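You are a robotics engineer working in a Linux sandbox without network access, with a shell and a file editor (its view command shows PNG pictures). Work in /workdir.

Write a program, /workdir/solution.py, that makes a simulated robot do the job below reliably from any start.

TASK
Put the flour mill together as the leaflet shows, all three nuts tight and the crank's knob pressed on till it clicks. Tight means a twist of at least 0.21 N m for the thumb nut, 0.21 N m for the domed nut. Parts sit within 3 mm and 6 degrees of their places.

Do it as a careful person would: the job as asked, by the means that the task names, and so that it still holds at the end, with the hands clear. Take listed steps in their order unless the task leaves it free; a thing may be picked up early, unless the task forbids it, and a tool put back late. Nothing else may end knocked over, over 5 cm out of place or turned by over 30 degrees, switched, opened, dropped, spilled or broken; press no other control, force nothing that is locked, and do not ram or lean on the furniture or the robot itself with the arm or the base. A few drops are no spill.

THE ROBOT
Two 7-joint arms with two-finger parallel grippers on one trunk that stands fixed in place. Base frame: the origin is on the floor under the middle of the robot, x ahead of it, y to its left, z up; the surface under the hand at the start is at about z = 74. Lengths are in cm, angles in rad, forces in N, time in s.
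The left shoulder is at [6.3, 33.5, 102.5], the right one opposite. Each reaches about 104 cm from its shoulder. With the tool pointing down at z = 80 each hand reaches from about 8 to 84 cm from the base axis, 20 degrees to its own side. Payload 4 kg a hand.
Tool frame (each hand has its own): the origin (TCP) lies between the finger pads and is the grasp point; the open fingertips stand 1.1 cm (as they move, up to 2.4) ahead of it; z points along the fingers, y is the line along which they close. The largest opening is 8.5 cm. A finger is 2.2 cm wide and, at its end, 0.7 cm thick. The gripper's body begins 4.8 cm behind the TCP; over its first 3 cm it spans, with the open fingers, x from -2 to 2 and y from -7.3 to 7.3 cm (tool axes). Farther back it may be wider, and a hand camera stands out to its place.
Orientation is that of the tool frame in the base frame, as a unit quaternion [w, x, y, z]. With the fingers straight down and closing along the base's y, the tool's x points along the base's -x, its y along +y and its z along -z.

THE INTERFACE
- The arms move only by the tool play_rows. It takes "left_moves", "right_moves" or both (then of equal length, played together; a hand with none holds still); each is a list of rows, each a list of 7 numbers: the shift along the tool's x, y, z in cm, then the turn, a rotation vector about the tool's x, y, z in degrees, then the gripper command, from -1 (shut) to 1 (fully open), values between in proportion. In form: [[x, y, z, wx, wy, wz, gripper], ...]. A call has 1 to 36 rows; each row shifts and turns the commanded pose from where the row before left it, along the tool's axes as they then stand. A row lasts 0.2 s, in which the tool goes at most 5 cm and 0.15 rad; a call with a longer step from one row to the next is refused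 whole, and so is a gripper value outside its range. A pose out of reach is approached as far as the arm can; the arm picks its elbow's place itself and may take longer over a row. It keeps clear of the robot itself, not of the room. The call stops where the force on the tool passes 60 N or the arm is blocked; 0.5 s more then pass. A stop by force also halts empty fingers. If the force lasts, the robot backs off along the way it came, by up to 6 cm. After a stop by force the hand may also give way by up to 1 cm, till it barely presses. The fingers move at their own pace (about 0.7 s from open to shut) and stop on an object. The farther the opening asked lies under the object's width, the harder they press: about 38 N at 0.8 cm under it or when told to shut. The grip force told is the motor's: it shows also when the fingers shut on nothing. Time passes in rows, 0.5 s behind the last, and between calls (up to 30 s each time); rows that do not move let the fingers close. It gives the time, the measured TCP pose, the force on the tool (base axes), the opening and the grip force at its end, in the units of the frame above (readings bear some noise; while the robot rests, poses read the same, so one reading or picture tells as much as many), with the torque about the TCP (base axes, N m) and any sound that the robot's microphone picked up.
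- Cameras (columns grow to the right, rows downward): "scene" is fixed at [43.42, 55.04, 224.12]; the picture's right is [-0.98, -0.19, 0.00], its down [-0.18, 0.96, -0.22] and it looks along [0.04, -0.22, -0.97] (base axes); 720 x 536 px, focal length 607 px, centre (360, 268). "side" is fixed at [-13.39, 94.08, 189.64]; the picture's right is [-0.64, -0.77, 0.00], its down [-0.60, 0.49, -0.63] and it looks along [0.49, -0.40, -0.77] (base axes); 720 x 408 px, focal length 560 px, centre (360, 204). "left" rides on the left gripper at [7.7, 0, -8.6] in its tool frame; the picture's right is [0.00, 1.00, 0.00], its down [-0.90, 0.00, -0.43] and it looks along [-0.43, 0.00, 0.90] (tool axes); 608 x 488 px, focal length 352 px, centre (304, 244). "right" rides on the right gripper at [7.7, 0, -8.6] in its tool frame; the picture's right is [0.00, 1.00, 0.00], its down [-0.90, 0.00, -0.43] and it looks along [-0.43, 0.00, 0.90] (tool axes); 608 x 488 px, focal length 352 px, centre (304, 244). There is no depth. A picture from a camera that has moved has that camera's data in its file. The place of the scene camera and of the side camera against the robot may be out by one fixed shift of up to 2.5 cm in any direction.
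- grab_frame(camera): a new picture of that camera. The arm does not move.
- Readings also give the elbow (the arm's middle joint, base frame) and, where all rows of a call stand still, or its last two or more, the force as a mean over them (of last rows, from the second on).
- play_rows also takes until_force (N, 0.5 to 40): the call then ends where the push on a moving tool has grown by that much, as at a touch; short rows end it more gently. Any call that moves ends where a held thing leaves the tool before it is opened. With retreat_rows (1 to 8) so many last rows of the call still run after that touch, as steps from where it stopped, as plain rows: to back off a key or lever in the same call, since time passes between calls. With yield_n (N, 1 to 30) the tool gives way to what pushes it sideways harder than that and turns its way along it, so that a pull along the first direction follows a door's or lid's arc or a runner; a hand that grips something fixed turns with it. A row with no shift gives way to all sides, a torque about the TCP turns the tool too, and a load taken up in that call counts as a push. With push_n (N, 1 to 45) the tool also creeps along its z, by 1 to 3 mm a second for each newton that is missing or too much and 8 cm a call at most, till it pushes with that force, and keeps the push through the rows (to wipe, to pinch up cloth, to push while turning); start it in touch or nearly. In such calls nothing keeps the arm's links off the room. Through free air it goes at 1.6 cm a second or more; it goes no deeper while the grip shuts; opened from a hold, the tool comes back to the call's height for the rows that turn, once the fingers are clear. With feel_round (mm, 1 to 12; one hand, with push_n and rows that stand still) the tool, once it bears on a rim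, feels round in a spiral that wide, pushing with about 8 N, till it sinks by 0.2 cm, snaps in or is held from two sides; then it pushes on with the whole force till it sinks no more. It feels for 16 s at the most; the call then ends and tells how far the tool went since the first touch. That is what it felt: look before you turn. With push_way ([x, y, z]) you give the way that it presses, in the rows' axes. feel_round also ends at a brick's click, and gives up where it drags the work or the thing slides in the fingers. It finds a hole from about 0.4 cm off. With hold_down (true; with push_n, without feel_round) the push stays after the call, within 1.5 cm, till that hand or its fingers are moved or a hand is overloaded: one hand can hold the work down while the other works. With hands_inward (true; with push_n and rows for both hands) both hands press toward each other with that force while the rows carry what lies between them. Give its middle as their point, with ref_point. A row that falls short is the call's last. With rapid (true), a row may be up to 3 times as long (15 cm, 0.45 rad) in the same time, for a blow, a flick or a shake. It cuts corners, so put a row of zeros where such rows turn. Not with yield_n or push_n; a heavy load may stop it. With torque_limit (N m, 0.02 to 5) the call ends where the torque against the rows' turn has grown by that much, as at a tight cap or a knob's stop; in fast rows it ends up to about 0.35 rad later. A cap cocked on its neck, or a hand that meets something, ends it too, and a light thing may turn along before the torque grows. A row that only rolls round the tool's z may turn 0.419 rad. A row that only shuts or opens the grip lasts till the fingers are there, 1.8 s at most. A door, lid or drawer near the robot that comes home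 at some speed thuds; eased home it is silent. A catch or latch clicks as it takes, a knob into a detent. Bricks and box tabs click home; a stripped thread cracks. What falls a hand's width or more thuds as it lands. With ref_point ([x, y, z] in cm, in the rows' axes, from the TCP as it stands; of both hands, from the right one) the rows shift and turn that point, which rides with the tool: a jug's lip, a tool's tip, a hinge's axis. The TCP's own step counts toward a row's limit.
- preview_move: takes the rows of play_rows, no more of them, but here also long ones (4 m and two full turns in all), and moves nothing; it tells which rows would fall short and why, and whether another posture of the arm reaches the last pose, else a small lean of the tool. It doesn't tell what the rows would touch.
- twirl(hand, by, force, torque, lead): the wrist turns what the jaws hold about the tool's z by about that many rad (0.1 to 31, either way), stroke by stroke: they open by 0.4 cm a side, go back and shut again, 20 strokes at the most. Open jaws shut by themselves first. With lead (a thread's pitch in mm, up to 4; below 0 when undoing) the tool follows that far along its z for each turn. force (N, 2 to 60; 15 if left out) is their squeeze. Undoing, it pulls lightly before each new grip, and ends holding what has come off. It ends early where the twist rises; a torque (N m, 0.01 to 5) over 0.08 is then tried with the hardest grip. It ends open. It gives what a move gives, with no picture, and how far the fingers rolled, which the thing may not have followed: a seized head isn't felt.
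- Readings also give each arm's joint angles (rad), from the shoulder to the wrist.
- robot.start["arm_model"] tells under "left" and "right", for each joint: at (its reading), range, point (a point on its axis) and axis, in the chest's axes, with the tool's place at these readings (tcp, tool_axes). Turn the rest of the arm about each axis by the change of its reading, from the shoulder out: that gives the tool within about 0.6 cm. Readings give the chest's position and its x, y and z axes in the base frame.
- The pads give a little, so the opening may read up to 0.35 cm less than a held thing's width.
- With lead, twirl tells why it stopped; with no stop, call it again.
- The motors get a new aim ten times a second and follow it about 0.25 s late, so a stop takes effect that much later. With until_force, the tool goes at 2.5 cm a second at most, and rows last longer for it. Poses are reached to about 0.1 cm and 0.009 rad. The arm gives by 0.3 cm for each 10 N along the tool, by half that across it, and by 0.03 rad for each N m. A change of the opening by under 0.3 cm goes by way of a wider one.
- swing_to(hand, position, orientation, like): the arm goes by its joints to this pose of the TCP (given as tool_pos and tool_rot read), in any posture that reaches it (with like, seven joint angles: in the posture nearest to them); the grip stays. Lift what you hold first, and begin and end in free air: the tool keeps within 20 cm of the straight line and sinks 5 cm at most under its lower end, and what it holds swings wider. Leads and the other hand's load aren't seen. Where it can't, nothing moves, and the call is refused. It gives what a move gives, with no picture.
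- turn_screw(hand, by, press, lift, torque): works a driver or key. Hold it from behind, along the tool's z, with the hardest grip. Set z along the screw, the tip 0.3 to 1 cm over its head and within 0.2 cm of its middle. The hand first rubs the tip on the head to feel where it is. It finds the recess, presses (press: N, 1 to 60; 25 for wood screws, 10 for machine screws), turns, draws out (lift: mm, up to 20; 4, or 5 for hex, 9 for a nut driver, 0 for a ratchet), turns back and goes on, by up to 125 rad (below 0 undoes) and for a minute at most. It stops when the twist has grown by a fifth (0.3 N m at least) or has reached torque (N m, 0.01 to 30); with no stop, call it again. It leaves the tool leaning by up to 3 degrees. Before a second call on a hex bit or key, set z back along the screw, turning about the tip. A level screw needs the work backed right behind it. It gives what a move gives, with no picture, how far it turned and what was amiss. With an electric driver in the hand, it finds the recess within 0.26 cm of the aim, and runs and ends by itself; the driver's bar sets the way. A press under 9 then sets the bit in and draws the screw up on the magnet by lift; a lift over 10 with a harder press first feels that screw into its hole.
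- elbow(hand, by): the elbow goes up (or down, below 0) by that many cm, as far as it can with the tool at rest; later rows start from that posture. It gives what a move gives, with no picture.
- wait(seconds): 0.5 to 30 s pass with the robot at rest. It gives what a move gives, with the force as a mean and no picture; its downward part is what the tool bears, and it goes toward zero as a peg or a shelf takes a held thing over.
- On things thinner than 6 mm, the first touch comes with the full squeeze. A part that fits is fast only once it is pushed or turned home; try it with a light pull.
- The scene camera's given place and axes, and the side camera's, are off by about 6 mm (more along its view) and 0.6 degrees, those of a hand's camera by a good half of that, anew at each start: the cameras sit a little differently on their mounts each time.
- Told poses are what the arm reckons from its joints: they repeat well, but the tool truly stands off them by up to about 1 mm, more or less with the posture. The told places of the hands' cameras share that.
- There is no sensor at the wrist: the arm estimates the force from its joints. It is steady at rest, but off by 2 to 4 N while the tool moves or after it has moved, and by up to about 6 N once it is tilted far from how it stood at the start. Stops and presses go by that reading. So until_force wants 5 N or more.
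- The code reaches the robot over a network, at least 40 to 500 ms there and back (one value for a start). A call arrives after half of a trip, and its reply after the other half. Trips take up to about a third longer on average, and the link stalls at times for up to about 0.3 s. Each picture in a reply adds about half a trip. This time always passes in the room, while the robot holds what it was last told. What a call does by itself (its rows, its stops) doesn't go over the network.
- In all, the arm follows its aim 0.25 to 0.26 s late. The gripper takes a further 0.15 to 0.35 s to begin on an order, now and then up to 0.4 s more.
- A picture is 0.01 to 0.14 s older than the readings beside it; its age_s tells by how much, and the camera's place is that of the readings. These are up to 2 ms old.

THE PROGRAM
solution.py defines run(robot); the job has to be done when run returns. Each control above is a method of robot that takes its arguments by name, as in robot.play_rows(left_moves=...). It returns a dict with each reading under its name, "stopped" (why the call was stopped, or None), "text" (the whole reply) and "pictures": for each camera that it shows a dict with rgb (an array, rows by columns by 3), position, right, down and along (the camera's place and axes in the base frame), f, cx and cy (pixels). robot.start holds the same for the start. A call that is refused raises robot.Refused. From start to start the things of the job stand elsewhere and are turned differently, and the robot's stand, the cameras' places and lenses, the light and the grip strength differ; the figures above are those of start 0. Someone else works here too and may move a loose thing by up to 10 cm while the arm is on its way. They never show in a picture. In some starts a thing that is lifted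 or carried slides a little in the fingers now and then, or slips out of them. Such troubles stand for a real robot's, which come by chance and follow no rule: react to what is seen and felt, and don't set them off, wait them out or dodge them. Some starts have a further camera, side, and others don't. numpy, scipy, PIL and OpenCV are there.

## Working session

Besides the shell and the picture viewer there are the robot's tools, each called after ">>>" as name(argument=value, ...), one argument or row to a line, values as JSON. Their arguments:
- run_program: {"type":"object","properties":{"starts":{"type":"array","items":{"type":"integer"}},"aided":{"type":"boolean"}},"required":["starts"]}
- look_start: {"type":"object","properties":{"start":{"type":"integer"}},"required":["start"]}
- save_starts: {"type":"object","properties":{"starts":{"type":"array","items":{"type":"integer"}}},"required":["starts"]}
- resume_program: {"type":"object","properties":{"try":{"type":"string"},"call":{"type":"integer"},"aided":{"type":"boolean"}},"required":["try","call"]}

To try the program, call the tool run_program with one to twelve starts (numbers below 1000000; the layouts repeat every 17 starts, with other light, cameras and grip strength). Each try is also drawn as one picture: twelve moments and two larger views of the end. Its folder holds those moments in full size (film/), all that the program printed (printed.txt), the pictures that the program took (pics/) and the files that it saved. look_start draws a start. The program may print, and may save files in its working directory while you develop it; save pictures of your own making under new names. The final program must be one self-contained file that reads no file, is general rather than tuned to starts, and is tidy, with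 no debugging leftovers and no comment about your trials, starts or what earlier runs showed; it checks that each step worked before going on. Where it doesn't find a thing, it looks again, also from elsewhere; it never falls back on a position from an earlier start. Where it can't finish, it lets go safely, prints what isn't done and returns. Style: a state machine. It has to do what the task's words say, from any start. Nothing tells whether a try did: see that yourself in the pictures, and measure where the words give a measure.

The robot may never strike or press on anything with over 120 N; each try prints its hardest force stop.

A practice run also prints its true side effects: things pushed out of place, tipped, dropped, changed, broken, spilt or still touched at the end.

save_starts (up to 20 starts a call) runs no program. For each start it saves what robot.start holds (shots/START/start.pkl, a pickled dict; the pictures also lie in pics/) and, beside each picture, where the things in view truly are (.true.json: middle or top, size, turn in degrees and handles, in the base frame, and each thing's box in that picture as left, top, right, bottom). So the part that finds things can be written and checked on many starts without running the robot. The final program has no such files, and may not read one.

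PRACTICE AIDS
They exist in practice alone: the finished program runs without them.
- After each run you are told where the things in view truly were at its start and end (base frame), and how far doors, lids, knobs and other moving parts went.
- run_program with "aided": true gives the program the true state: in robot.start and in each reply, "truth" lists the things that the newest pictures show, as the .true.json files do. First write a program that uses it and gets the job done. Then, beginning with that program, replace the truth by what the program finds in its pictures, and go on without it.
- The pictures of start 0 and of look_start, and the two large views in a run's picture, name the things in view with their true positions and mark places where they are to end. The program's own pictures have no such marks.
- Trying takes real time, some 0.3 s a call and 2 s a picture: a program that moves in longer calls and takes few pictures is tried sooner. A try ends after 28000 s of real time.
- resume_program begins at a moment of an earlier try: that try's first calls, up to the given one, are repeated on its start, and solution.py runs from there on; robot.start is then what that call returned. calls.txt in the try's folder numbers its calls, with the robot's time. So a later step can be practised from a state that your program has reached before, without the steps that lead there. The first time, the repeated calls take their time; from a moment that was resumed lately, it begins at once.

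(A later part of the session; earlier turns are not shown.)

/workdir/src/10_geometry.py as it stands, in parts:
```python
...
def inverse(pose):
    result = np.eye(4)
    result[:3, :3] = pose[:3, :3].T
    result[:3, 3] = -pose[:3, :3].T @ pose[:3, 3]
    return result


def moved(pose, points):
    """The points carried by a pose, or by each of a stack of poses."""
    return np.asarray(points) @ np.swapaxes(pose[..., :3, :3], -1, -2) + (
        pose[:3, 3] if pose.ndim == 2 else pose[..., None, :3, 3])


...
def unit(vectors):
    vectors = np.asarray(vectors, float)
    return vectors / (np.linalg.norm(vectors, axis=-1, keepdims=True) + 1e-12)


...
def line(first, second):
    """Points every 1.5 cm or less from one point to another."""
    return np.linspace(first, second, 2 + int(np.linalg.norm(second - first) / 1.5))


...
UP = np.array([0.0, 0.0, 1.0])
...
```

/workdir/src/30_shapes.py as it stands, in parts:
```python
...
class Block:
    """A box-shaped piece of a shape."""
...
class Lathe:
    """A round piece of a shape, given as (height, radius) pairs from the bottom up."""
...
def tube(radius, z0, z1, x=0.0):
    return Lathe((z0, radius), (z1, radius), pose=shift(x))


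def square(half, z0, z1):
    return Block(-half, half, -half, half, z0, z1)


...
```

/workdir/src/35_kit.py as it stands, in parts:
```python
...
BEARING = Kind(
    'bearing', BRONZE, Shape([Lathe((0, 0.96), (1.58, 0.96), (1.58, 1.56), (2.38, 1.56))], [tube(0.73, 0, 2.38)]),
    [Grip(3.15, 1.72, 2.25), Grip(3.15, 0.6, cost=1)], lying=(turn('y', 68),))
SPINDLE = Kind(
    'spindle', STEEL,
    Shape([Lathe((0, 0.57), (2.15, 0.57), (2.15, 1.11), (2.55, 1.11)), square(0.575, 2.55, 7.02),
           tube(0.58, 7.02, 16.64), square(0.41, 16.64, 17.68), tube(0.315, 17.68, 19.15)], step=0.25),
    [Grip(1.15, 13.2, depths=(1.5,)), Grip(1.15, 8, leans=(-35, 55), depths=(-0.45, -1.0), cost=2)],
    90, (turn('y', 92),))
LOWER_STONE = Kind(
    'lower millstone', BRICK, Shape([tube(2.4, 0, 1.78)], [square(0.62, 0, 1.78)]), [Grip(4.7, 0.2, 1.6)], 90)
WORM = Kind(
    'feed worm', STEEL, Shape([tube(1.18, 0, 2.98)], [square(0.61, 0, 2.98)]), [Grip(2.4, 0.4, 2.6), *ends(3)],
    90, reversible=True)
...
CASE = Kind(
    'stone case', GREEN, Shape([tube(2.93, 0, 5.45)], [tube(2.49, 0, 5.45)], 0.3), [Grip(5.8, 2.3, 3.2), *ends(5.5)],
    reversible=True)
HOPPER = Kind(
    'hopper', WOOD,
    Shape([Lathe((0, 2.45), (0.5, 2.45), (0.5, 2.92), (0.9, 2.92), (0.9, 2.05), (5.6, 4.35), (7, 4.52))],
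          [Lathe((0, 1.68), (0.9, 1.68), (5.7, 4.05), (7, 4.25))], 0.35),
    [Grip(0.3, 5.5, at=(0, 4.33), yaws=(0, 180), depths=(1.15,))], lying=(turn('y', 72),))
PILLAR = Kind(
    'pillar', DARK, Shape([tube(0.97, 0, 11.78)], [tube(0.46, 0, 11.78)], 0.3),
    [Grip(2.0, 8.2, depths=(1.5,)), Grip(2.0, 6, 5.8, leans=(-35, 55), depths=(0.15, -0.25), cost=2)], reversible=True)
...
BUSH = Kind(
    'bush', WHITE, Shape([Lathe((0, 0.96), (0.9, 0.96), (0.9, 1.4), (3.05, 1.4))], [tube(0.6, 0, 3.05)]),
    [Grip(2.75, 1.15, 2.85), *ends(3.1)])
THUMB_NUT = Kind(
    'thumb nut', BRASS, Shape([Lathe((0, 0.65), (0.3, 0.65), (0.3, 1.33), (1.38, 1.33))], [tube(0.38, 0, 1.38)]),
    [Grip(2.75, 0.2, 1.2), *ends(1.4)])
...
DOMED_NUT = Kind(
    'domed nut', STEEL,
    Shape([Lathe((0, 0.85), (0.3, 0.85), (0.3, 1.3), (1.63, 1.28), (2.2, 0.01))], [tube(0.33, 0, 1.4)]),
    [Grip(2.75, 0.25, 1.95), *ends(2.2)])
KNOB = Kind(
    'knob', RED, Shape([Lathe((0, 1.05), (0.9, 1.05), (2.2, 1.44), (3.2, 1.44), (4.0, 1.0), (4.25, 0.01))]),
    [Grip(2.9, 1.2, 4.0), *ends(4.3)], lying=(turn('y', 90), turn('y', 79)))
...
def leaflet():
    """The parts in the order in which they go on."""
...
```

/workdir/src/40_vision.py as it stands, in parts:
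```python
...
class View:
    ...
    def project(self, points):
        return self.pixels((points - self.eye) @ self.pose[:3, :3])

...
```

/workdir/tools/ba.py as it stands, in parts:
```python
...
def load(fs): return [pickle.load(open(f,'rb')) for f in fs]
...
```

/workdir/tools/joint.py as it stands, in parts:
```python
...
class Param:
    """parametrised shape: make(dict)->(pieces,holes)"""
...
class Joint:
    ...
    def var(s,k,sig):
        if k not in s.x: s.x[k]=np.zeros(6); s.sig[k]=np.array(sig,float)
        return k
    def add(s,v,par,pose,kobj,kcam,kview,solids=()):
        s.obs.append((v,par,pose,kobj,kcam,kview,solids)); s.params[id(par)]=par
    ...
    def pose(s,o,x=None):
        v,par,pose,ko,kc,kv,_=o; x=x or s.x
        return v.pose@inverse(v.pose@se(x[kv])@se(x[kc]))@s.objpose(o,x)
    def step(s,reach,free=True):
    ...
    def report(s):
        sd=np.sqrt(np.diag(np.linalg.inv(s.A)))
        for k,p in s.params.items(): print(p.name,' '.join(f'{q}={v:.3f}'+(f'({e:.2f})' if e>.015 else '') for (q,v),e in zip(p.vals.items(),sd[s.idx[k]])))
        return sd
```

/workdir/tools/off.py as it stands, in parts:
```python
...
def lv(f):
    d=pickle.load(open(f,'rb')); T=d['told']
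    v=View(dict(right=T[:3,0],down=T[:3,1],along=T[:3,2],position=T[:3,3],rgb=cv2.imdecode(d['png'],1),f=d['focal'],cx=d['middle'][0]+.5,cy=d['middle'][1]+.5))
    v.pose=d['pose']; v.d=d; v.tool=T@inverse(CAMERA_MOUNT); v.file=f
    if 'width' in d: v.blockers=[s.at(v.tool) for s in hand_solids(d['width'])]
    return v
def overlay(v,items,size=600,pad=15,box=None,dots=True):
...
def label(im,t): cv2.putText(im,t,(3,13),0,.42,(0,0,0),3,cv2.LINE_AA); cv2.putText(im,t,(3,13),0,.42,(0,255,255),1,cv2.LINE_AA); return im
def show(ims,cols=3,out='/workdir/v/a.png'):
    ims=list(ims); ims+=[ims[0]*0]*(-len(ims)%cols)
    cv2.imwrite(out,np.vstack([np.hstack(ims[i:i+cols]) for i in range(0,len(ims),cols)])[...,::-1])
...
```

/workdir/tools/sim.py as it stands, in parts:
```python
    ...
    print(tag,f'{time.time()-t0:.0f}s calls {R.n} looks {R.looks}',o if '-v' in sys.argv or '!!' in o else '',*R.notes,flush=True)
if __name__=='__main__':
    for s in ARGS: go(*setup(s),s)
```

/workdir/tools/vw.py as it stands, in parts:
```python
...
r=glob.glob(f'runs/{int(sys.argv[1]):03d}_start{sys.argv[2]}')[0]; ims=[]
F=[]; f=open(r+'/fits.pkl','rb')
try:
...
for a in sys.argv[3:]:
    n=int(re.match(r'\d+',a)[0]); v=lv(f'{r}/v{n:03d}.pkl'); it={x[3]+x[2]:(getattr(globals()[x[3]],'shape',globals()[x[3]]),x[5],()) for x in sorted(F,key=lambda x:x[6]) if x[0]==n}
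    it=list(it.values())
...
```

View /workdir/v/a.png

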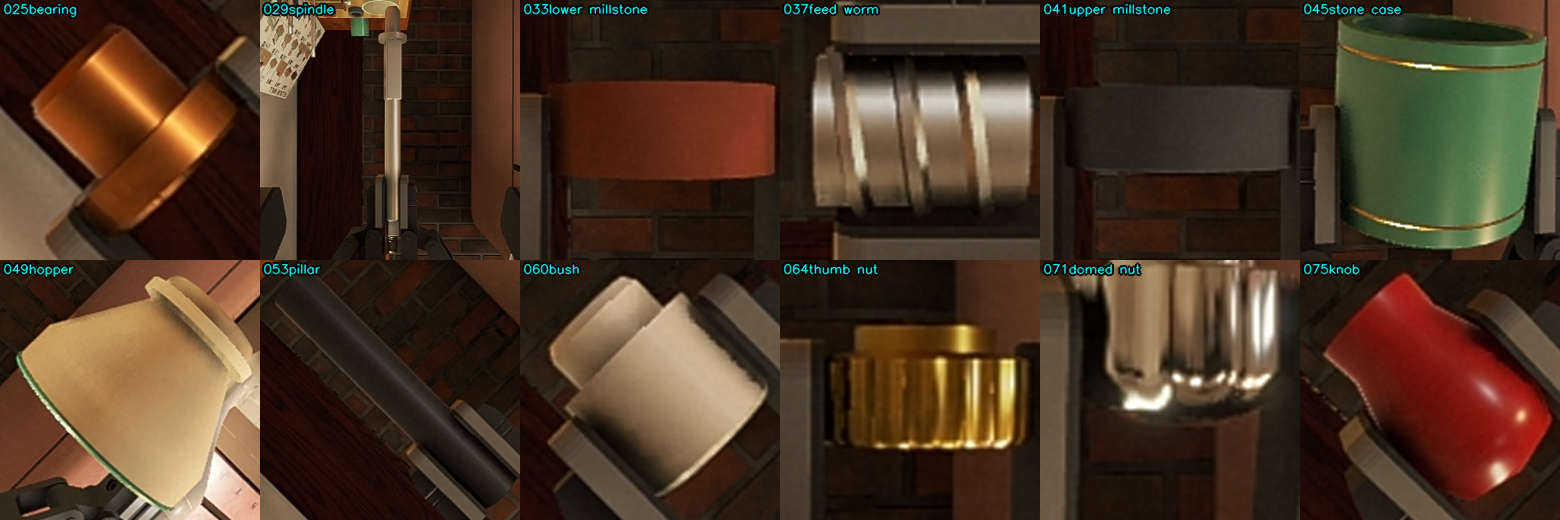

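```bash
cd /workdir && for s in 12 16; do awk '/^PICK/{n=$2" "$3} /play_7 .*part|play_6 .*part/{if(n){for(i=1;i<=NF;i++)if($i=="w")printf "%s %s; ",n,$(i+1); n=""}}' runs/010_start$s/log.txt; echo; done; grep -B3 "SETBACK pick hopper" runs/010_start16/log.txt | cut -c1-150; sed -n '/^CARRY spindle/,$p' runs/010_start5/log.txt | grep -v "swing\|track\|found" | sed "s/{'until_force': \([0-9]\).*} /uf\1 /" | awk '!/play_7 uf7/ || /TOUCH/' | head -105 | cut -c1-140
```

```text
drawer cpu 0.42; bearing cpu 3.12; spindle cpu 1.18; lower millstone 4.79; feed worm 2.55; upper millstone 4.79; stone case 5.89; hopper cpu 0.23; pillar cpu 1.82; bridge bar 2.2; bush cpu 2.81; thumb nut 2.77; crank cpu 1.56; domed nut 2.96; knob cpu 2.89; 
drawer cpu 5.62; bearing cpu 3.03; spindle cpu 1.18; lower millstone 4.62; feed worm 2.41; upper millstone 4.66; stone case 5.88; pillar cpu 2.0; 
  #238 472s l play_11 {'until_force': 8} [-17.49  20.28  83.15] F [-1  0  2] w 2.55   
  #239 473s l play_2  [-17.48  20.29  83.18] F [-1  1  2] w 2.55   
  #240 474s l play_1  [-17.47  20.28  83.19] F [-1  0  2] w 0.55   
!! SETBACK pick hopper the fingers missed it
CARRY spindle cpu 48
  look v37 call 182 TRUE [-1.79  1.8  95.1 ] yaw -90.0 tilt 1 z [85.5, 104.7]
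    fit inspect_load SPINDLE sup 0.60 c [-1.77  1.73 95.09] d [ 0.   -0.02 -0.  ] rot [0.  0.  0.1] yaw 89.9 tilt 0.1
    fit inspect_load SPINDLE sup 0.60 c [-1.77  1.73 95.09] d [ 0.   -0.02 -0.  ] rot [0.  0.  0.1] yaw 89.9 tilt 0.1
    fit inspect_load SPINDLE sup 0.68 c [-1.83  1.7  94.96] d [ 0.03 -0.    0.07] rot [0.1 0.1 0.1] yaw 89.9 tilt 0.2
    fit sight BEARING sup 0.73 c [ 0.04 -0.09 81.81] d [ 0.04  0.   -0.  ] rot [-0.  0. -0.] yaw 25.3 tilt 0.0
INSERT spindle cpu 49
  #183 404s l play_3  [ -0.18  -0.08 101.28] F [ 0  1 -1] w 1.2 part [ 0.03 -0.02 85.41]  
  #184 406s l play_2  [-0.2  -0.06 99.86] F [ 0  1 -1] w 1.2 part [ 0.01 -0.   83.99]  
  #185 407s l play_2  [-0.16 -0.05 99.4 ] F [ 0  0 -1] w 1.2 part [ 0.05  0.01 83.53]  
  #186 409s l play_6 uf7 [-0.25 -0.08 98.18] F [ 0  1 -1] w 1.2 part [-0.01  0.11 82.31]  
  #188 413s l play_4 uf7 [-0.11 -0.1  96.69] F [1 0 0] w 1.2 part [ 0.13  0.09 80.82] TOUCH 
RELEASE spindle cpu 49
  #189 415s l play_1  [-0.15 -0.04 96.71] F [1 1 0] w 2.11 part [ 0.09  0.15 80.84]  
  #190 416s l play_5  [ -0.22  -0.08 102.7 ] F [0 1 0] w 2.11   
CHECK spindle cpu 49
  look v38 call 191 TRUE [ 0.01  0.01 90.4 ] yaw -90.0 tilt 0 z [80.8, 100.0]
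    fit check SPINDLE sup 0.64 c [ 0.    0.02 90.43] d [-0.14 -0.01  0.  ] rot [ 0. -0.  0.] yaw 90.2 tilt 0.0
CHOOSE spindle cpu 49
APPROACH lower millstone cpu 49
  #196 431s l play_1  [-13.59  46.05  83.04] F [1 1 1] w 6.92   
  look v39 call 197 TRUE [-13.55  45.51  75.6 ] yaw 15.0 tilt 19 z [73.8, 77.4]
    fit measure LOWER_STONE sup 0.73 c [-13.56  45.51  75.68] d [ 0.01 -0.05 -0.01] rot [-0.4 -0.1 -0.8] yaw 16.6 tilt 18.6
    fit measure LOWER_STONE sup 0.75 c [-13.56  45.51  75.68] d [ 0.01 -0.05 -0.01] rot [-0.7 -1.2  2. ] yaw 15.2 tilt 18.6
    move left cost 8.0 fam (0, 0, 0, 1.15) w 4.7 spin 75 open 6.9 -> (array([-15.01,   6.  ,  75.2 ]), 60, 0)
PICK lower millstone cpu 52
  #198 433s l play_2  [-13.58  45.89  82.02] F [ 0  0 -1] w 6.92   
  #199 436s l play_10 uf8 [-13.52  45.94  77.09] F [0 2 0] w 6.92   
  #200 437s l play_2  [-13.51  45.95  77.14] F [1 1 0] w 6.92   
  #201 439s l play_1  [-13.52  45.97  77.13] F [1 1 0] w 4.8   
  #202 441s l play_7  [-13.51  45.99  83.12] F [ 0  1 -2] w 4.8 part [-13.53  45.25  80.83]  
  look v40 call 203 TRUE [-13.45  45.61  81.6 ] yaw 16.0 tilt 19 z [79.9, 83.4]
    fit inspect_load LOWER_STONE sup 0.76 c [-13.5   45.5   81.66] d [ 0.02 -0.06  0.02] rot [-0.   0.  -0.2] yaw 16.3 tilt 18.5
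    fit inspect_load LOWER_STONE sup 0.76 c [-13.5   45.5   81.66] d [ 0.02 -0.06  0.02] rot [-0.   0.  -0.2] yaw 16.3 tilt 18.5
    fit inspect_load LOWER_STONE sup 0.77 c [-13.5   45.51  81.68] d [ 0.02 -0.08 -0.06] rot [-0.5  0.1 -0.3] yaw 16.3 tilt 19.0
SET_DOWN lower millstone cpu 52
  look v41 call 207 TRUE [-14.97   6.11  82.1 ] yaw -30.0 tilt 1 z [81.1, 83.0]
    fit inspect_load LOWER_STONE sup 0.83 c [-15.02   6.02  82.09] d [0. 0. 0.] rot [-0.   0.  -0.5] yaw -30.5 tilt 0.3
    fit inspect_load LOWER_STONE sup 0.83 c [-15.02   6.02  82.09] d [0. 0. 0.] rot [-0.   0.  -0.5] yaw -30.5 tilt 0.3
    fit inspect_load LOWER_STONE sup 0.84 c [-15.01   6.02  82.11] d [0.01 0.01 0.02] rot [-0.4  0.1 -0.5] yaw -30.5 tilt 0.4
  #208 452s l play_11 uf8 [-15.03   6.    78.19] F [1 2 0] w 4.8 part [-15.05   5.98  75.78]  
  #209 454s l play_6 uf7 [-14.96   5.99  77.62] F [0 1 3] w 4.8 part [-14.98   5.97  75.21]  
  #210 455s l play_1  [-14.98   6.02  77.52] F [1 1 1] w 5.73 part [-14.98   5.99  75.11]  
  #211 457s l play_4  [-15.05   6.04  83.51] F [0 0 0] w 5.73   
CHOOSE lower millstone cpu 52
APPROACH lower millstone cpu 52
  #214 467s r play_1  [-28.27 -60.54 111.99] F [1 0 0] w 6.92   
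  look v42 call 218 TRUE [-15.07   6.11  76.1 ] yaw -30.0 tilt 0 z [75.2, 77.0]
    fit measure LOWER_STONE sup 0.87 c [-15.1    5.97  76.09] d [-0.08 -0.02  0.  ] rot [-0.  -0.   0.1] yaw -29.8 tilt 0.0
    fit measure LOWER_STONE sup 0.88 c [-15.1    5.97  76.09] d [ 0.01 -0.02  0.  ] rot [-0.  -0.  -0.2] yaw -30.2 tilt 0.0
    move right cost 2.4 fam (0, 0, 55, 1.15) w 4.7 spin 90 open 6.9 -> None
PICK lower millstone cpu 53
  #219 478s r play_2  [-15.48   5.26  82.51] F [0 0 1] w 6.92   
  #220 481s r play_10 uf8 [-15.48   5.28  77.45] F [1 0 0] w 6.92   
  #221 482s r play_2  [-15.49   5.27  77.46] F [1 0 0] w 6.92   
  #222 484s r play_1  [-15.53   5.28  77.47] F [0 0 0] w 4.63   
  #223 486s r play_6  [-15.56   5.29  83.52] F [ 0 -3 -2] w 4.63 part [-15.16   6.    81.25]  
  look v43 call 224 TRUE [-15.07   6.11  82.2 ] yaw -29.0 tilt 0 z [81.3, 83.1]
    fit inspect_load LOWER_STONE sup 0.79 c [-15.17   6.01  82.18] d [-0.04  0.03  0.  ] rot [ 0.  -0.  -0.5] yaw -30.3 tilt 0.2
    fit inspect_load LOWER_STONE sup 0.79 c [-15.17   6.01  82.18] d [-0.04  0.03  0.  ] rot [ 0.  -0.  -0.5] yaw -30.3 tilt 0.2
    fit inspect_load LOWER_STONE sup 0.80 c [-15.17   6.01  82.17] d [-0.05  0.01 -0.  ] rot [-1.9 -0.  -0.5] yaw -30.4 tilt 0.3
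CARRY lower millstone cpu 54
  look v44 call 227 TRUE [ -6.57   0.01 103.5 ] yaw -89.0 tilt 0 z [102.6, 104.4]
    fit inspect_load LOWER_STONE sup 0.77 c [ -6.59   0.05 103.52] d [0. 0. 0.] rot [ 0.  -0.  -0.3] yaw -89.9 tilt 0.3
    fit inspect_load LOWER_STONE sup 0.77 c [ -6.59   0.05 103.52] d [0. 0. 0.] rot [ 0.  -0.  -0.3] yaw -89.9 tilt 0.3
    fit inspect_load LOWER_STONE sup 0.78 c [ -6.59   0.05 103.52] d [-0.03  0.    0.01] rot [-1.9 -0.  -0.2] yaw -89.8 tilt 0.4
    fit sight SPINDLE sup 0.61 c [ 0.03  0.03 90.43] d [-0.02  0.01  0.  ] rot [-0.1  0.1 -0.1] yaw 90.1 tilt 0.2
INSERT lower millstone cpu 55
  #228 499s r play_5  [ -0.77  -0.   104.91] F [ 0  0 -1] w 4.63 part [  0.05   0.07 102.64]  
  #229 500s r play_2  [ -0.76  -0.04 103.51] F [ 1  0 -1] w 4.63 part [  0.07   0.03 101.25]  
  #230 502s r play_2  [ -0.81   0.02 102.95] F [ 1  0 -1] w 4.63 part [  0.02   0.09 100.69]  
  #232 506s r play_6 uf7 [ -0.81  -0.01 100.63] F [ 1  0 -1] w 4.63 part [ 0.01  0.06 98.36]  
  #236 515s r play_6 uf7 [-0.71 -0.02 95.81] F [ 0 -1 -1] w 4.63 part [ 0.11  0.05 93.54]  
  #238 519s r play_6 uf7 [-0.82  0.02 93.42] F [ 1 -1 -2] w 4.63 part [ 0.    0.09 91.15]  
  #241 526s r play_6 uf7 [-0.79 -0.01 89.85] F [ 1 -1  0] w 4.63 part [ 0.04  0.06 87.59]  
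  #242 528s r play_6 uf7 [-0.79 -0.02 88.72] F [ 0  1 -1] w 4.63 part [ 0.03  0.05 86.45]  
  #243 530s r play_6 uf7 [-0.8  -0.02 87.57] F [ 1 -1  0] w 4.63 part [ 0.02  0.05 85.3 ]  
  #244 532s r play_6 uf7 [-0.84 -0.06 86.39] F [ 1  0 -1] w 4.63 part [-0.02  0.01 84.12]  
  #245 533s r play_4 uf7 [-0.83 -0.03 85.77] F [ 1 -1 -2] w 4.63 part [-0.01  0.04 83.5 ]  
  #246 535s r play_4 uf7 [-0.77 -0.01 85.68] F [1 0 0] w 4.63 part [ 0.06  0.06 83.42] TOUCH 
RELEASE lower millstone cpu 55
  #247 537s r play_1  [-0.77 -0.02 85.67] F [ 2  0 -1] w 5.6 part [ 0.06  0.05 83.41]  
  #248 540s r play_11  [ -0.77  -0.05 104.33] F [ 1 -1 -2] w 5.6   
CHECK lower millstone cpu 55
  look v45 call 249 TRUE [ 0.11  0.02 84.3 ] yaw -89.0 tilt 0 z [83.4, 85.2]
    fit check LOWER_STONE sup 0.67 c [-0.04  0.03 84.47] d [-0.07 -0.04 -0.  ] rot [0. 0. 0.] yaw -89.9 tilt 0.0
CHOOSE lower millstone cpu 55
APPROACH feed worm cpu 55
  #253 552s l play_1  [-28.23  38.48 112.02] F [0 2 1] w 4.63   
  look v46 call 256 TRUE [ 2.74 46.52 75.5 ] yaw -145.0 tilt 0 z [74.0, 77.0]
    fit measure WORM sup 0.64 c [ 2.83 46.66 75.49] d [0.1  0.13 0.  ] rot [-0.   0.  -1.3] yaw 35.0 tilt 0.0
    fit measure WORM sup 0.66 c [ 2.87 46.63 75.49] d [ 0.04 -0.   -0.  ] rot [0.  0.  1.2] yaw 37.6 tilt 0.0
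    move left cost 3.0 fam (0, 0, -35, 1.15) w 2.4 spin 195 open 4.6 -> None
PICK feed worm cpu 56
  #257 559s l play_2  [ 2.4  46.14 82.07] F [1 1 0] w 4.63   
  #258 562s l play_11 uf8 [ 2.34 46.12 77.06] F [0 1 0] w 4.63   
  #259 563s l play_2  [ 2.33 46.13 77.06] F [0 0 0] w 4.63   
  #260 565s l play_1  [ 2.34 46.13 77.08] F [0 0 0] w 2.56   
  #261 567s l play_7  [ 2.37 46.13 83.16] F [1 0 0] w 2.56 part [ 2.84 46.69 80.08]  
  look v47 call 262 TRUE [ 2.74 46.52 81.6 ] yaw -145.0 tilt 0 z [80.1, 83.1]
    fit inspect_load WORM sup 0.37 c [ 2.92 46.79 81.53] d [0.05 0.1  0.  ] rot [-0.  0.  0.] yaw 34.9 tilt 0.1
    fit inspect_load WORM sup 0.37 c [ 2.92 46.79 81.53] d [0.05 0.1  0.  ] rot [-0.  0.  0.] yaw 34.9 tilt 0.1
    fit inspect_load WORM sup 0.47 c [ 2.85 46.64 81.63] d [ 0.06  0.05 -0.  ] rot [ 0.6 -2.4  0.2] yaw 35.1 tilt 0.8
CARRY feed worm cpu 56
  look v48 call 265 TRUE [ -0.31   0.02 104.2 ] yaw -180.0 tilt 0 z [102.7, 105.7]
```

```bash
cd /workdir && cat > tools/t3.py <<'E'
from off import *
ims=[]
for f in sorted(glob.glob('runs/010_start12/p[0-9]*.pkl')):
    p=pickle.load(open(f,'rb')); v=lv(f.replace('/p0','/v0')); k=next(q.kind for q in leaflet() if v.d['tag'].endswith(q.kind.name))
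    for zc,R in {BEARING:[(1.2,2)],SPINDLE:[(1.5,2),(17.7,2)],WORM:[(1.5,2)],HOPPER:[(3.5,5)],PILLAR:[(1,2)],BUSH:[(1.5,2)],THUMB_NUT:[(.7,2)],DOMED_NUT:[(.5,2.5)],KNOB:[(2.1,2.5)],CASE:[(2.7,3.5)],LOWER_STONE:[(1,2.6)]}.get(k,[]):
        e=moved(inverse(p),v.eye); u=unit(np.cross(UP,e)); N=390
        a,b=np.meshgrid(np.linspace(-R,R,N),np.linspace(zc+R,zc-R,N))
        im=cv2.remap(v.rgb,v.project(moved(p,a[...,None]*u+b[...,None]*UP)).astype(np.float32),None,cv2.INTER_CUBIC); im=(255*(im/255)**.65).astype(np.uint8); o=im.copy()
        for g in np.arange(-5,25,.5 if R<3 else 1):
            x=int((g+R)/2/R*N); y=int((zc+R-g)/2/R*N); cv2.line(o,(x,0),(x,N),(0,255,255)); cv2.line(o,(0,y),(N,y),(0,255,255))
        im=cv2.addWeighted(im,.8,o,.2,0)
        for g in range(-2,21): cv2.putText(im,str(g),(2,int((zc+R-g)/2/R*N)),0,.4,(0,255,255))
        ims.append(label(im,'   '+k.name))
show(ims,4)
E
python tools/t3.py; sed -n '/^PICK crank/,/^PICK knob/p' runs/010_start12/log.txt | grep "DOMED" ; grep "found domed" runs/010*/log.txt
```

```text
    fit measure DOMED_NUT sup 0.59 c [ 10.74 -34.7   75.1 ] d [-0.06  0.01  0.  ] rot [-0.  0. -0.] yaw -0.0 tilt 0.0
    fit measure DOMED_NUT sup 0.59 c [ 10.74 -34.7   75.1 ] d [0.04 0.01 0.  ] rot [-0.  0. -0.] yaw -0.0 tilt 0.0
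    fit inspect_load DOMED_NUT sup 0.20 c [ 10.87 -34.72  81.05] d [ 0.05 -0.01  0.  ] rot [ 0. -0.  0.] yaw 0.0 tilt 0.2
    fit inspect_load DOMED_NUT sup 0.20 c [ 10.87 -34.72  81.05] d [ 0.05 -0.01  0.  ] rot [ 0. -0.  0.] yaw 0.0 tilt 0.2
    fit inspect_load DOMED_NUT sup 0.43 c [ 11.32 -34.56  81.9 ] d [0.01 0.01 0.03] rot [ 0.1 -0.4  0. ] yaw 0.0 tilt 9.9
runs/010_start1/log.txt:    found domed nut (array([ -4.54, -36.11,  76.3 ]), 0, 0.45)
runs/010_start12/log.txt:    found domed nut (array([ 10.8 , -34.71,  75.1 ]), 0, 0.59)
runs/010_start16/log.txt:    found domed nut (array([ -4.86, -46.29,  75.1 ]), 0, 0.58)
runs/010_start3/log.txt:    found domed nut (array([  3.61, -47.4 ,  75.1 ]), 0, 0.49)
runs/010_start3/log.txt:    found domed nut (array([  3.87, -47.29,  75.1 ]), 0, 0.49)
runs/010_start5/log.txt:    found domed nut (array([ 10.17, -26.09,  75.1 ]), 0, 0.59)
```

View /workdir/v/a.png

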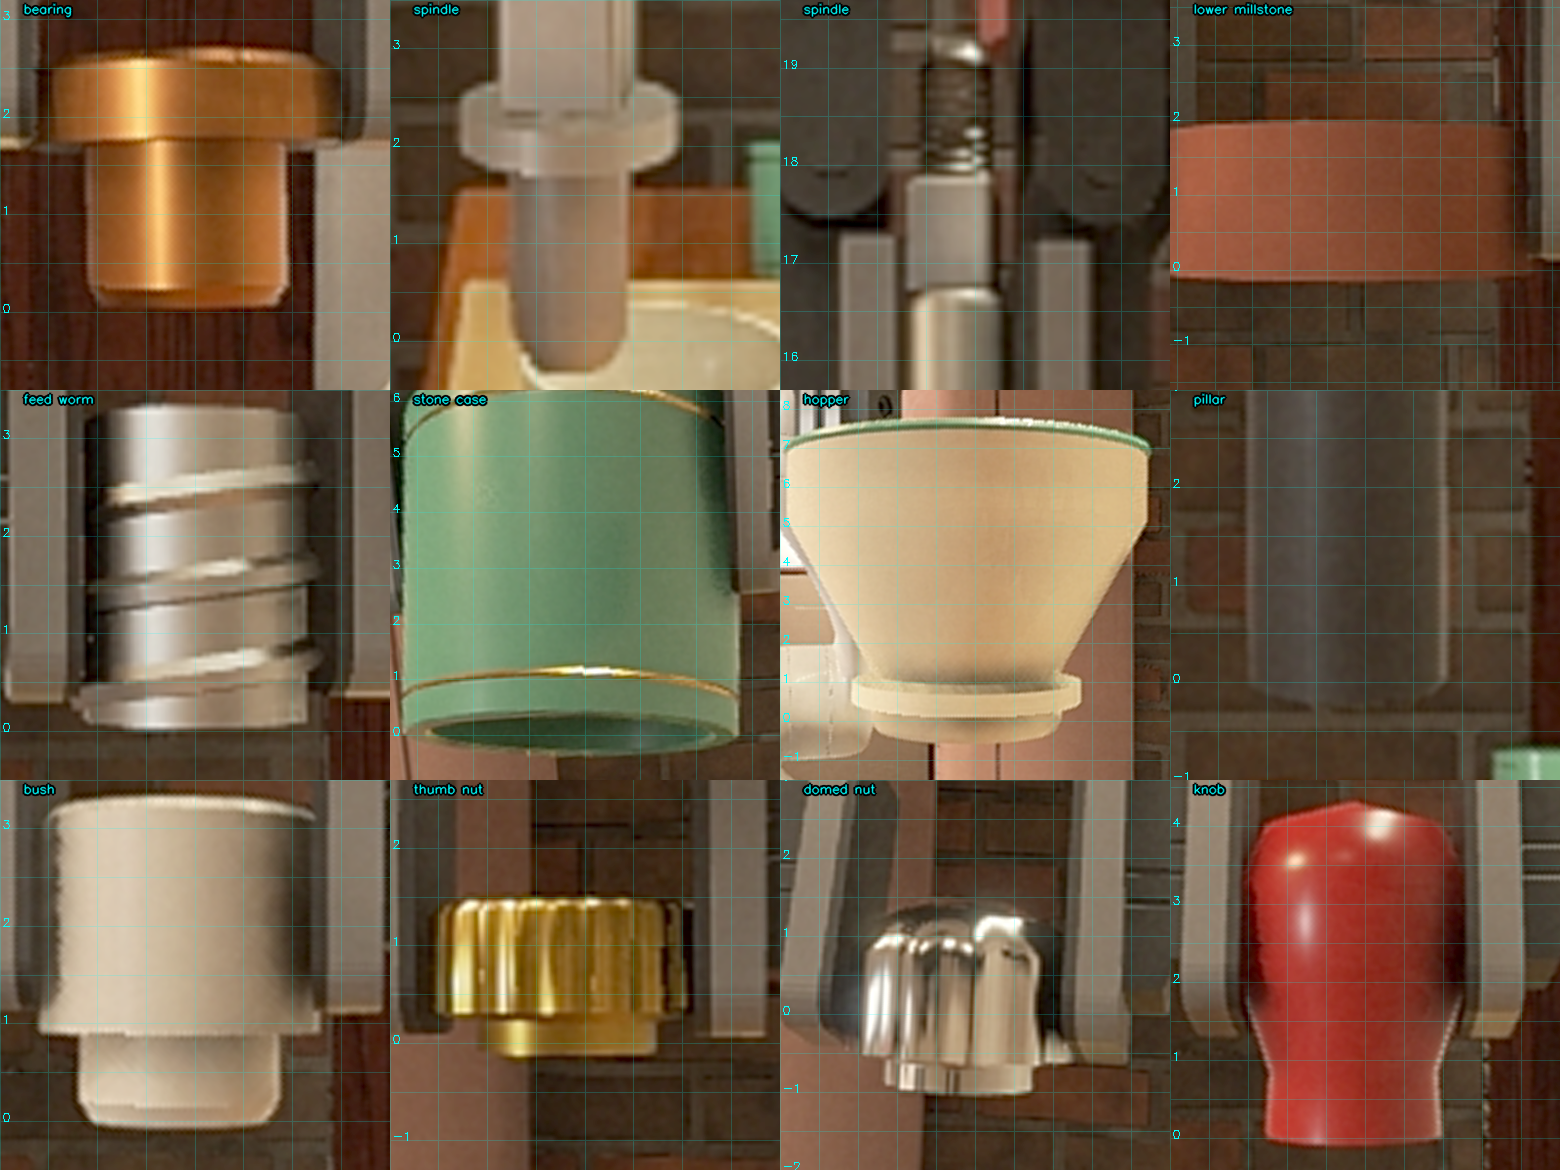

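```bash
cd /workdir && cat > tools/dims.py <<'E'
from joint import *
def fits_of(r):
    F=[]; f=open(r+'/fits.pkl','rb')
    try:
        while 1: F.append(pickle.load(f))
    except EOFError: return F
def L(*p): return Lathe(*p)
def M(src):
    vals={}
    def rep(m): vals[m[1]]=float(m[2]); return m[1]
    src=re.sub(r'([a-z]\w*):(-?[\d.]+)',rep,src); code=compile(src,'m','eval')
    return (lambda d:eval(code,{**globals(),**d})),vals
MODELS=dict(
BEARING="[L((0,.85),(.13,b:.98),(1.6,b),(1.6,r:1.55),(c:2.28,r),(2.4,t:1.43))],[L((0,i:.61),(e:2.25,i),(2.4,j:.75))]",
LOWER_STONE="[tube(r:2.4,0,h:1.8)],[square(a:.62,0,h)]",
WORM="[tube(r:1.13,0,3)],[square(a:.62,0,3)]",
UPPER_STONE="[tube(r:2.39,0,h:1.55)],[tube(i:1.48,0,h)]",
CASE="[tube(r:2.93,0,h:5.45)],[tube(i:2.49,0,h)]",
HOPPER="[L((0,2.3),(.15,s:2.45),(a:.5,s),(a,f:2.93),(b:1.0,f),(b,n:2.45),(c:5.2,r:4.5),(h:7,t:4.55))],[L((0,i:1.68),(e:1,j:1.68),(d:5.3,k:4.1),(h,m:4.25))]",
PILLAR="[L((0,t:.85),(.15,r:1),(11.65,r),(11.8,t))],[L((0,j:.55),(.12,i:.43),(11.68,i),(11.8,j))]",
BRIDGE="[Block(-7.5,7.5,-w:1.11,w,0,h:.95),tube(r:2,0,h)]+[tube(e:1.4,0,h,x) for x in (7.5,-7.5)],[tube(i:1,0,h)]+[tube(j:.43,0,h,x) for x in (7.5,-7.5)]",
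BUSH="[L((0,.85),(.13,b:.98),(a:.92,b),(a,r:1.42),(1.5,w:1.3),(2.5,w),(c:2.95,u:1.4),(h:3.1,t:1.3))],[tube(i:.6,0,h)]",
THUMB_NUT="[L((0,b:.9),(a:.35,b),(a,r:1.33),(h:1.4,r))],[tube(i:.38,0,h)]",
CRANK="[Block(0,l:9.5,-w:.8,w,0,h:1.17),tube(r:1.29,0,h),tube(e:1.09,0,h,l),tube(p:.32,h,t:3.56,l)],[square(a:.44,0,h)]",
DOMED_NUT="[L((0,b:.95),(a:.4,b),(a,r:1.35),(c:1.8,r),(2.2,t:.8),(h:2.4,.01))],[tube(.33,0,1.4)]",
KNOB="[L((0,b:1.08),(a:.9,n:1.05),(c:2.2,r:1.44),(d:3.2,s:1.44),(e:4,t:1),(h:4.25,.01))],[]",
SPINDLE="[L((0,.45),(.15,f:.58),(2.2,f),(2.2,c:1.11),(2.6,c)),square(q:.575,2.6,g:7.02),tube(r:.58,g,s:16.64),square(a:.41,s,t:17.68),tube(p:.33,t,h:19.2)],[]")
def gather(name,runs):
    O=[]
    for r in runs:
        seen=set(); held=None
        F=fits_of(r)
        for n,state,who,sh,p0,p,s in F:
            if sh!=name or (n,who) in seen: continue
            seen.add((n,who))
            if who in('measure','check') and s>.3: O.append((f'{r}/v{n:03d}.pkl',p,'rest'))
            if who=='inspect_load':
                v=lv(f'{r}/v{n:03d}.pkl')
                if state=='pick': held=inverse(v.tool)@p0
                O.append((v.file,v.tool@held,'hand'))
                for k in (1,2,3):
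                    try: w=lv(f'{r}/v{n+k:03d}.pkl')
                    except FileNotFoundError: break
                    if 'own ' in w.d['tag']: O.append((w.file,w.tool@held,'hand'))
                    elif 'side ' in w.d['tag']: O.append((w.file,pickle.load(open(f'{r}/p{n+k:03d}.pkl','rb'))@inverse(w.d['held'])@held,'side'))
                    else: break
    return O
if __name__=='__main__':
    runs=sorted(sum((glob.glob(f'runs/{int(a):03d}_*') for a in sys.argv[1].split(',')),[])); ims=[]
    for name in sys.argv[3:]:
        make,vals=M(MODELS[name]); par=Param(make,vals,min(.2,globals()[name].shape.step),.1,name); par.c=par.shape.centre; J=Joint()
        for f,p,t in gather(name,runs):
            v=lv(f); v.t=t; sol=[]
            J.add(v,par,p,J.var(f,[.3,.3,.05,.4,.4,4] if t!='side' else [.12,.12,.12,1,1,4]),J.var('c',[1e-4]*6),J.var('v',[1e-4]*6))
        for reach,free in ((6,0),(4,0),(3,1),(3,1),(2,1),(2,1),(1.5,1)): s=J.step(reach,free)
        print(f'{s:.2f} n={len(J.obs)}',end=' '); J.report()
        H=[o for o in J.obs if o[0].t=='hand']
        for o in (H[1],H[-1]): ims.append(label(overlay(o[0],[(par.shape,J.pose(o),())],390,pad=8),name))
    show(ims,4,f'/workdir/v/{sys.argv[2]}.png')
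E
export OMP_NUM_THREADS=1 OPENBLAS_NUM_THREADS=1; python tools/dims.py 10 a WORM BUSH THUMB_NUT DOMED_NUT KNOB PILLAR  & python tools/dims.py 10 b BEARING SPINDLE LOWER_STONE UPPER_STONE CASE HOPPER BRIDGE CRANK; wait
```

```text
0.71 n=19 WORM r=1.127 a=0.632
0.69 n=4 BUSH b=0.971(0.03) a=0.910(0.03) r=1.388(0.02) w=1.284(0.02) c=2.995(0.05) u=1.394(0.02) h=3.150(0.03) t=1.301 i=0.525(0.03)
0.72 n=7 THUMB_NUT b=0.906(0.10) a=0.303(0.04) r=1.308 h=1.471(0.03) i=0.428
0.53 n=4 DOMED_NUT b=0.926(0.07) a=0.403(0.03) r=1.369 c=1.763(0.06) t=0.802(0.10) h=2.409(0.05)
0.76 n=4 KNOB b=1.096(0.03) a=0.891(0.09) n=1.058(0.04) c=2.203(0.09) r=1.447(0.03) d=3.218(0.07) s=1.417(0.02) e=4.029(0.05) t=1.013(0.04) h=4.292(0.04)
0.74 n=6 PILLAR t=0.971 r=1.001 j=0.517 i=0.436(0.02)
0.80 n=20 BEARING b=1.021(0.02) r=1.522 c=2.376(0.02) t=1.510 i=0.633 e=2.154(0.03) j=0.787
0.71 n=20 SPINDLE f=0.593(0.02) c=1.109 q=0.576 g=7.108(0.03) r=0.590 s=16.629(0.03) a=0.406 t=17.722(0.03) p=0.301 h=19.180(0.02)
0.82 n=26 LOWER_STONE r=2.396 h=1.804 a=0.632
0.80 n=8 UPPER_STONE r=2.396 h=1.503 i=1.476
0.82 n=8 CASE r=2.960 h=5.400 i=2.504
0.85 n=5 HOPPER s=2.440(0.08) a=0.651(0.03) f=2.904(0.02) b=1.164(0.03) n=2.320(0.04) c=5.195(0.05) r=4.506(0.02) h=6.986(0.02) t=4.525 i=1.688 e=0.966(0.08) j=1.709(0.02) d=5.300(0.10) k=4.100(0.10) m=4.265
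0.87 n=3 BRIDGE w=1.112 h=0.973(0.02) r=2.003 e=1.405 i=1.031 j=0.468
0.74 n=3 CRANK l=9.523(0.05) w=0.856 h=1.202(0.02) r=1.282(0.02) e=1.097 p=0.406 t=3.502(0.04) a=0.432
```

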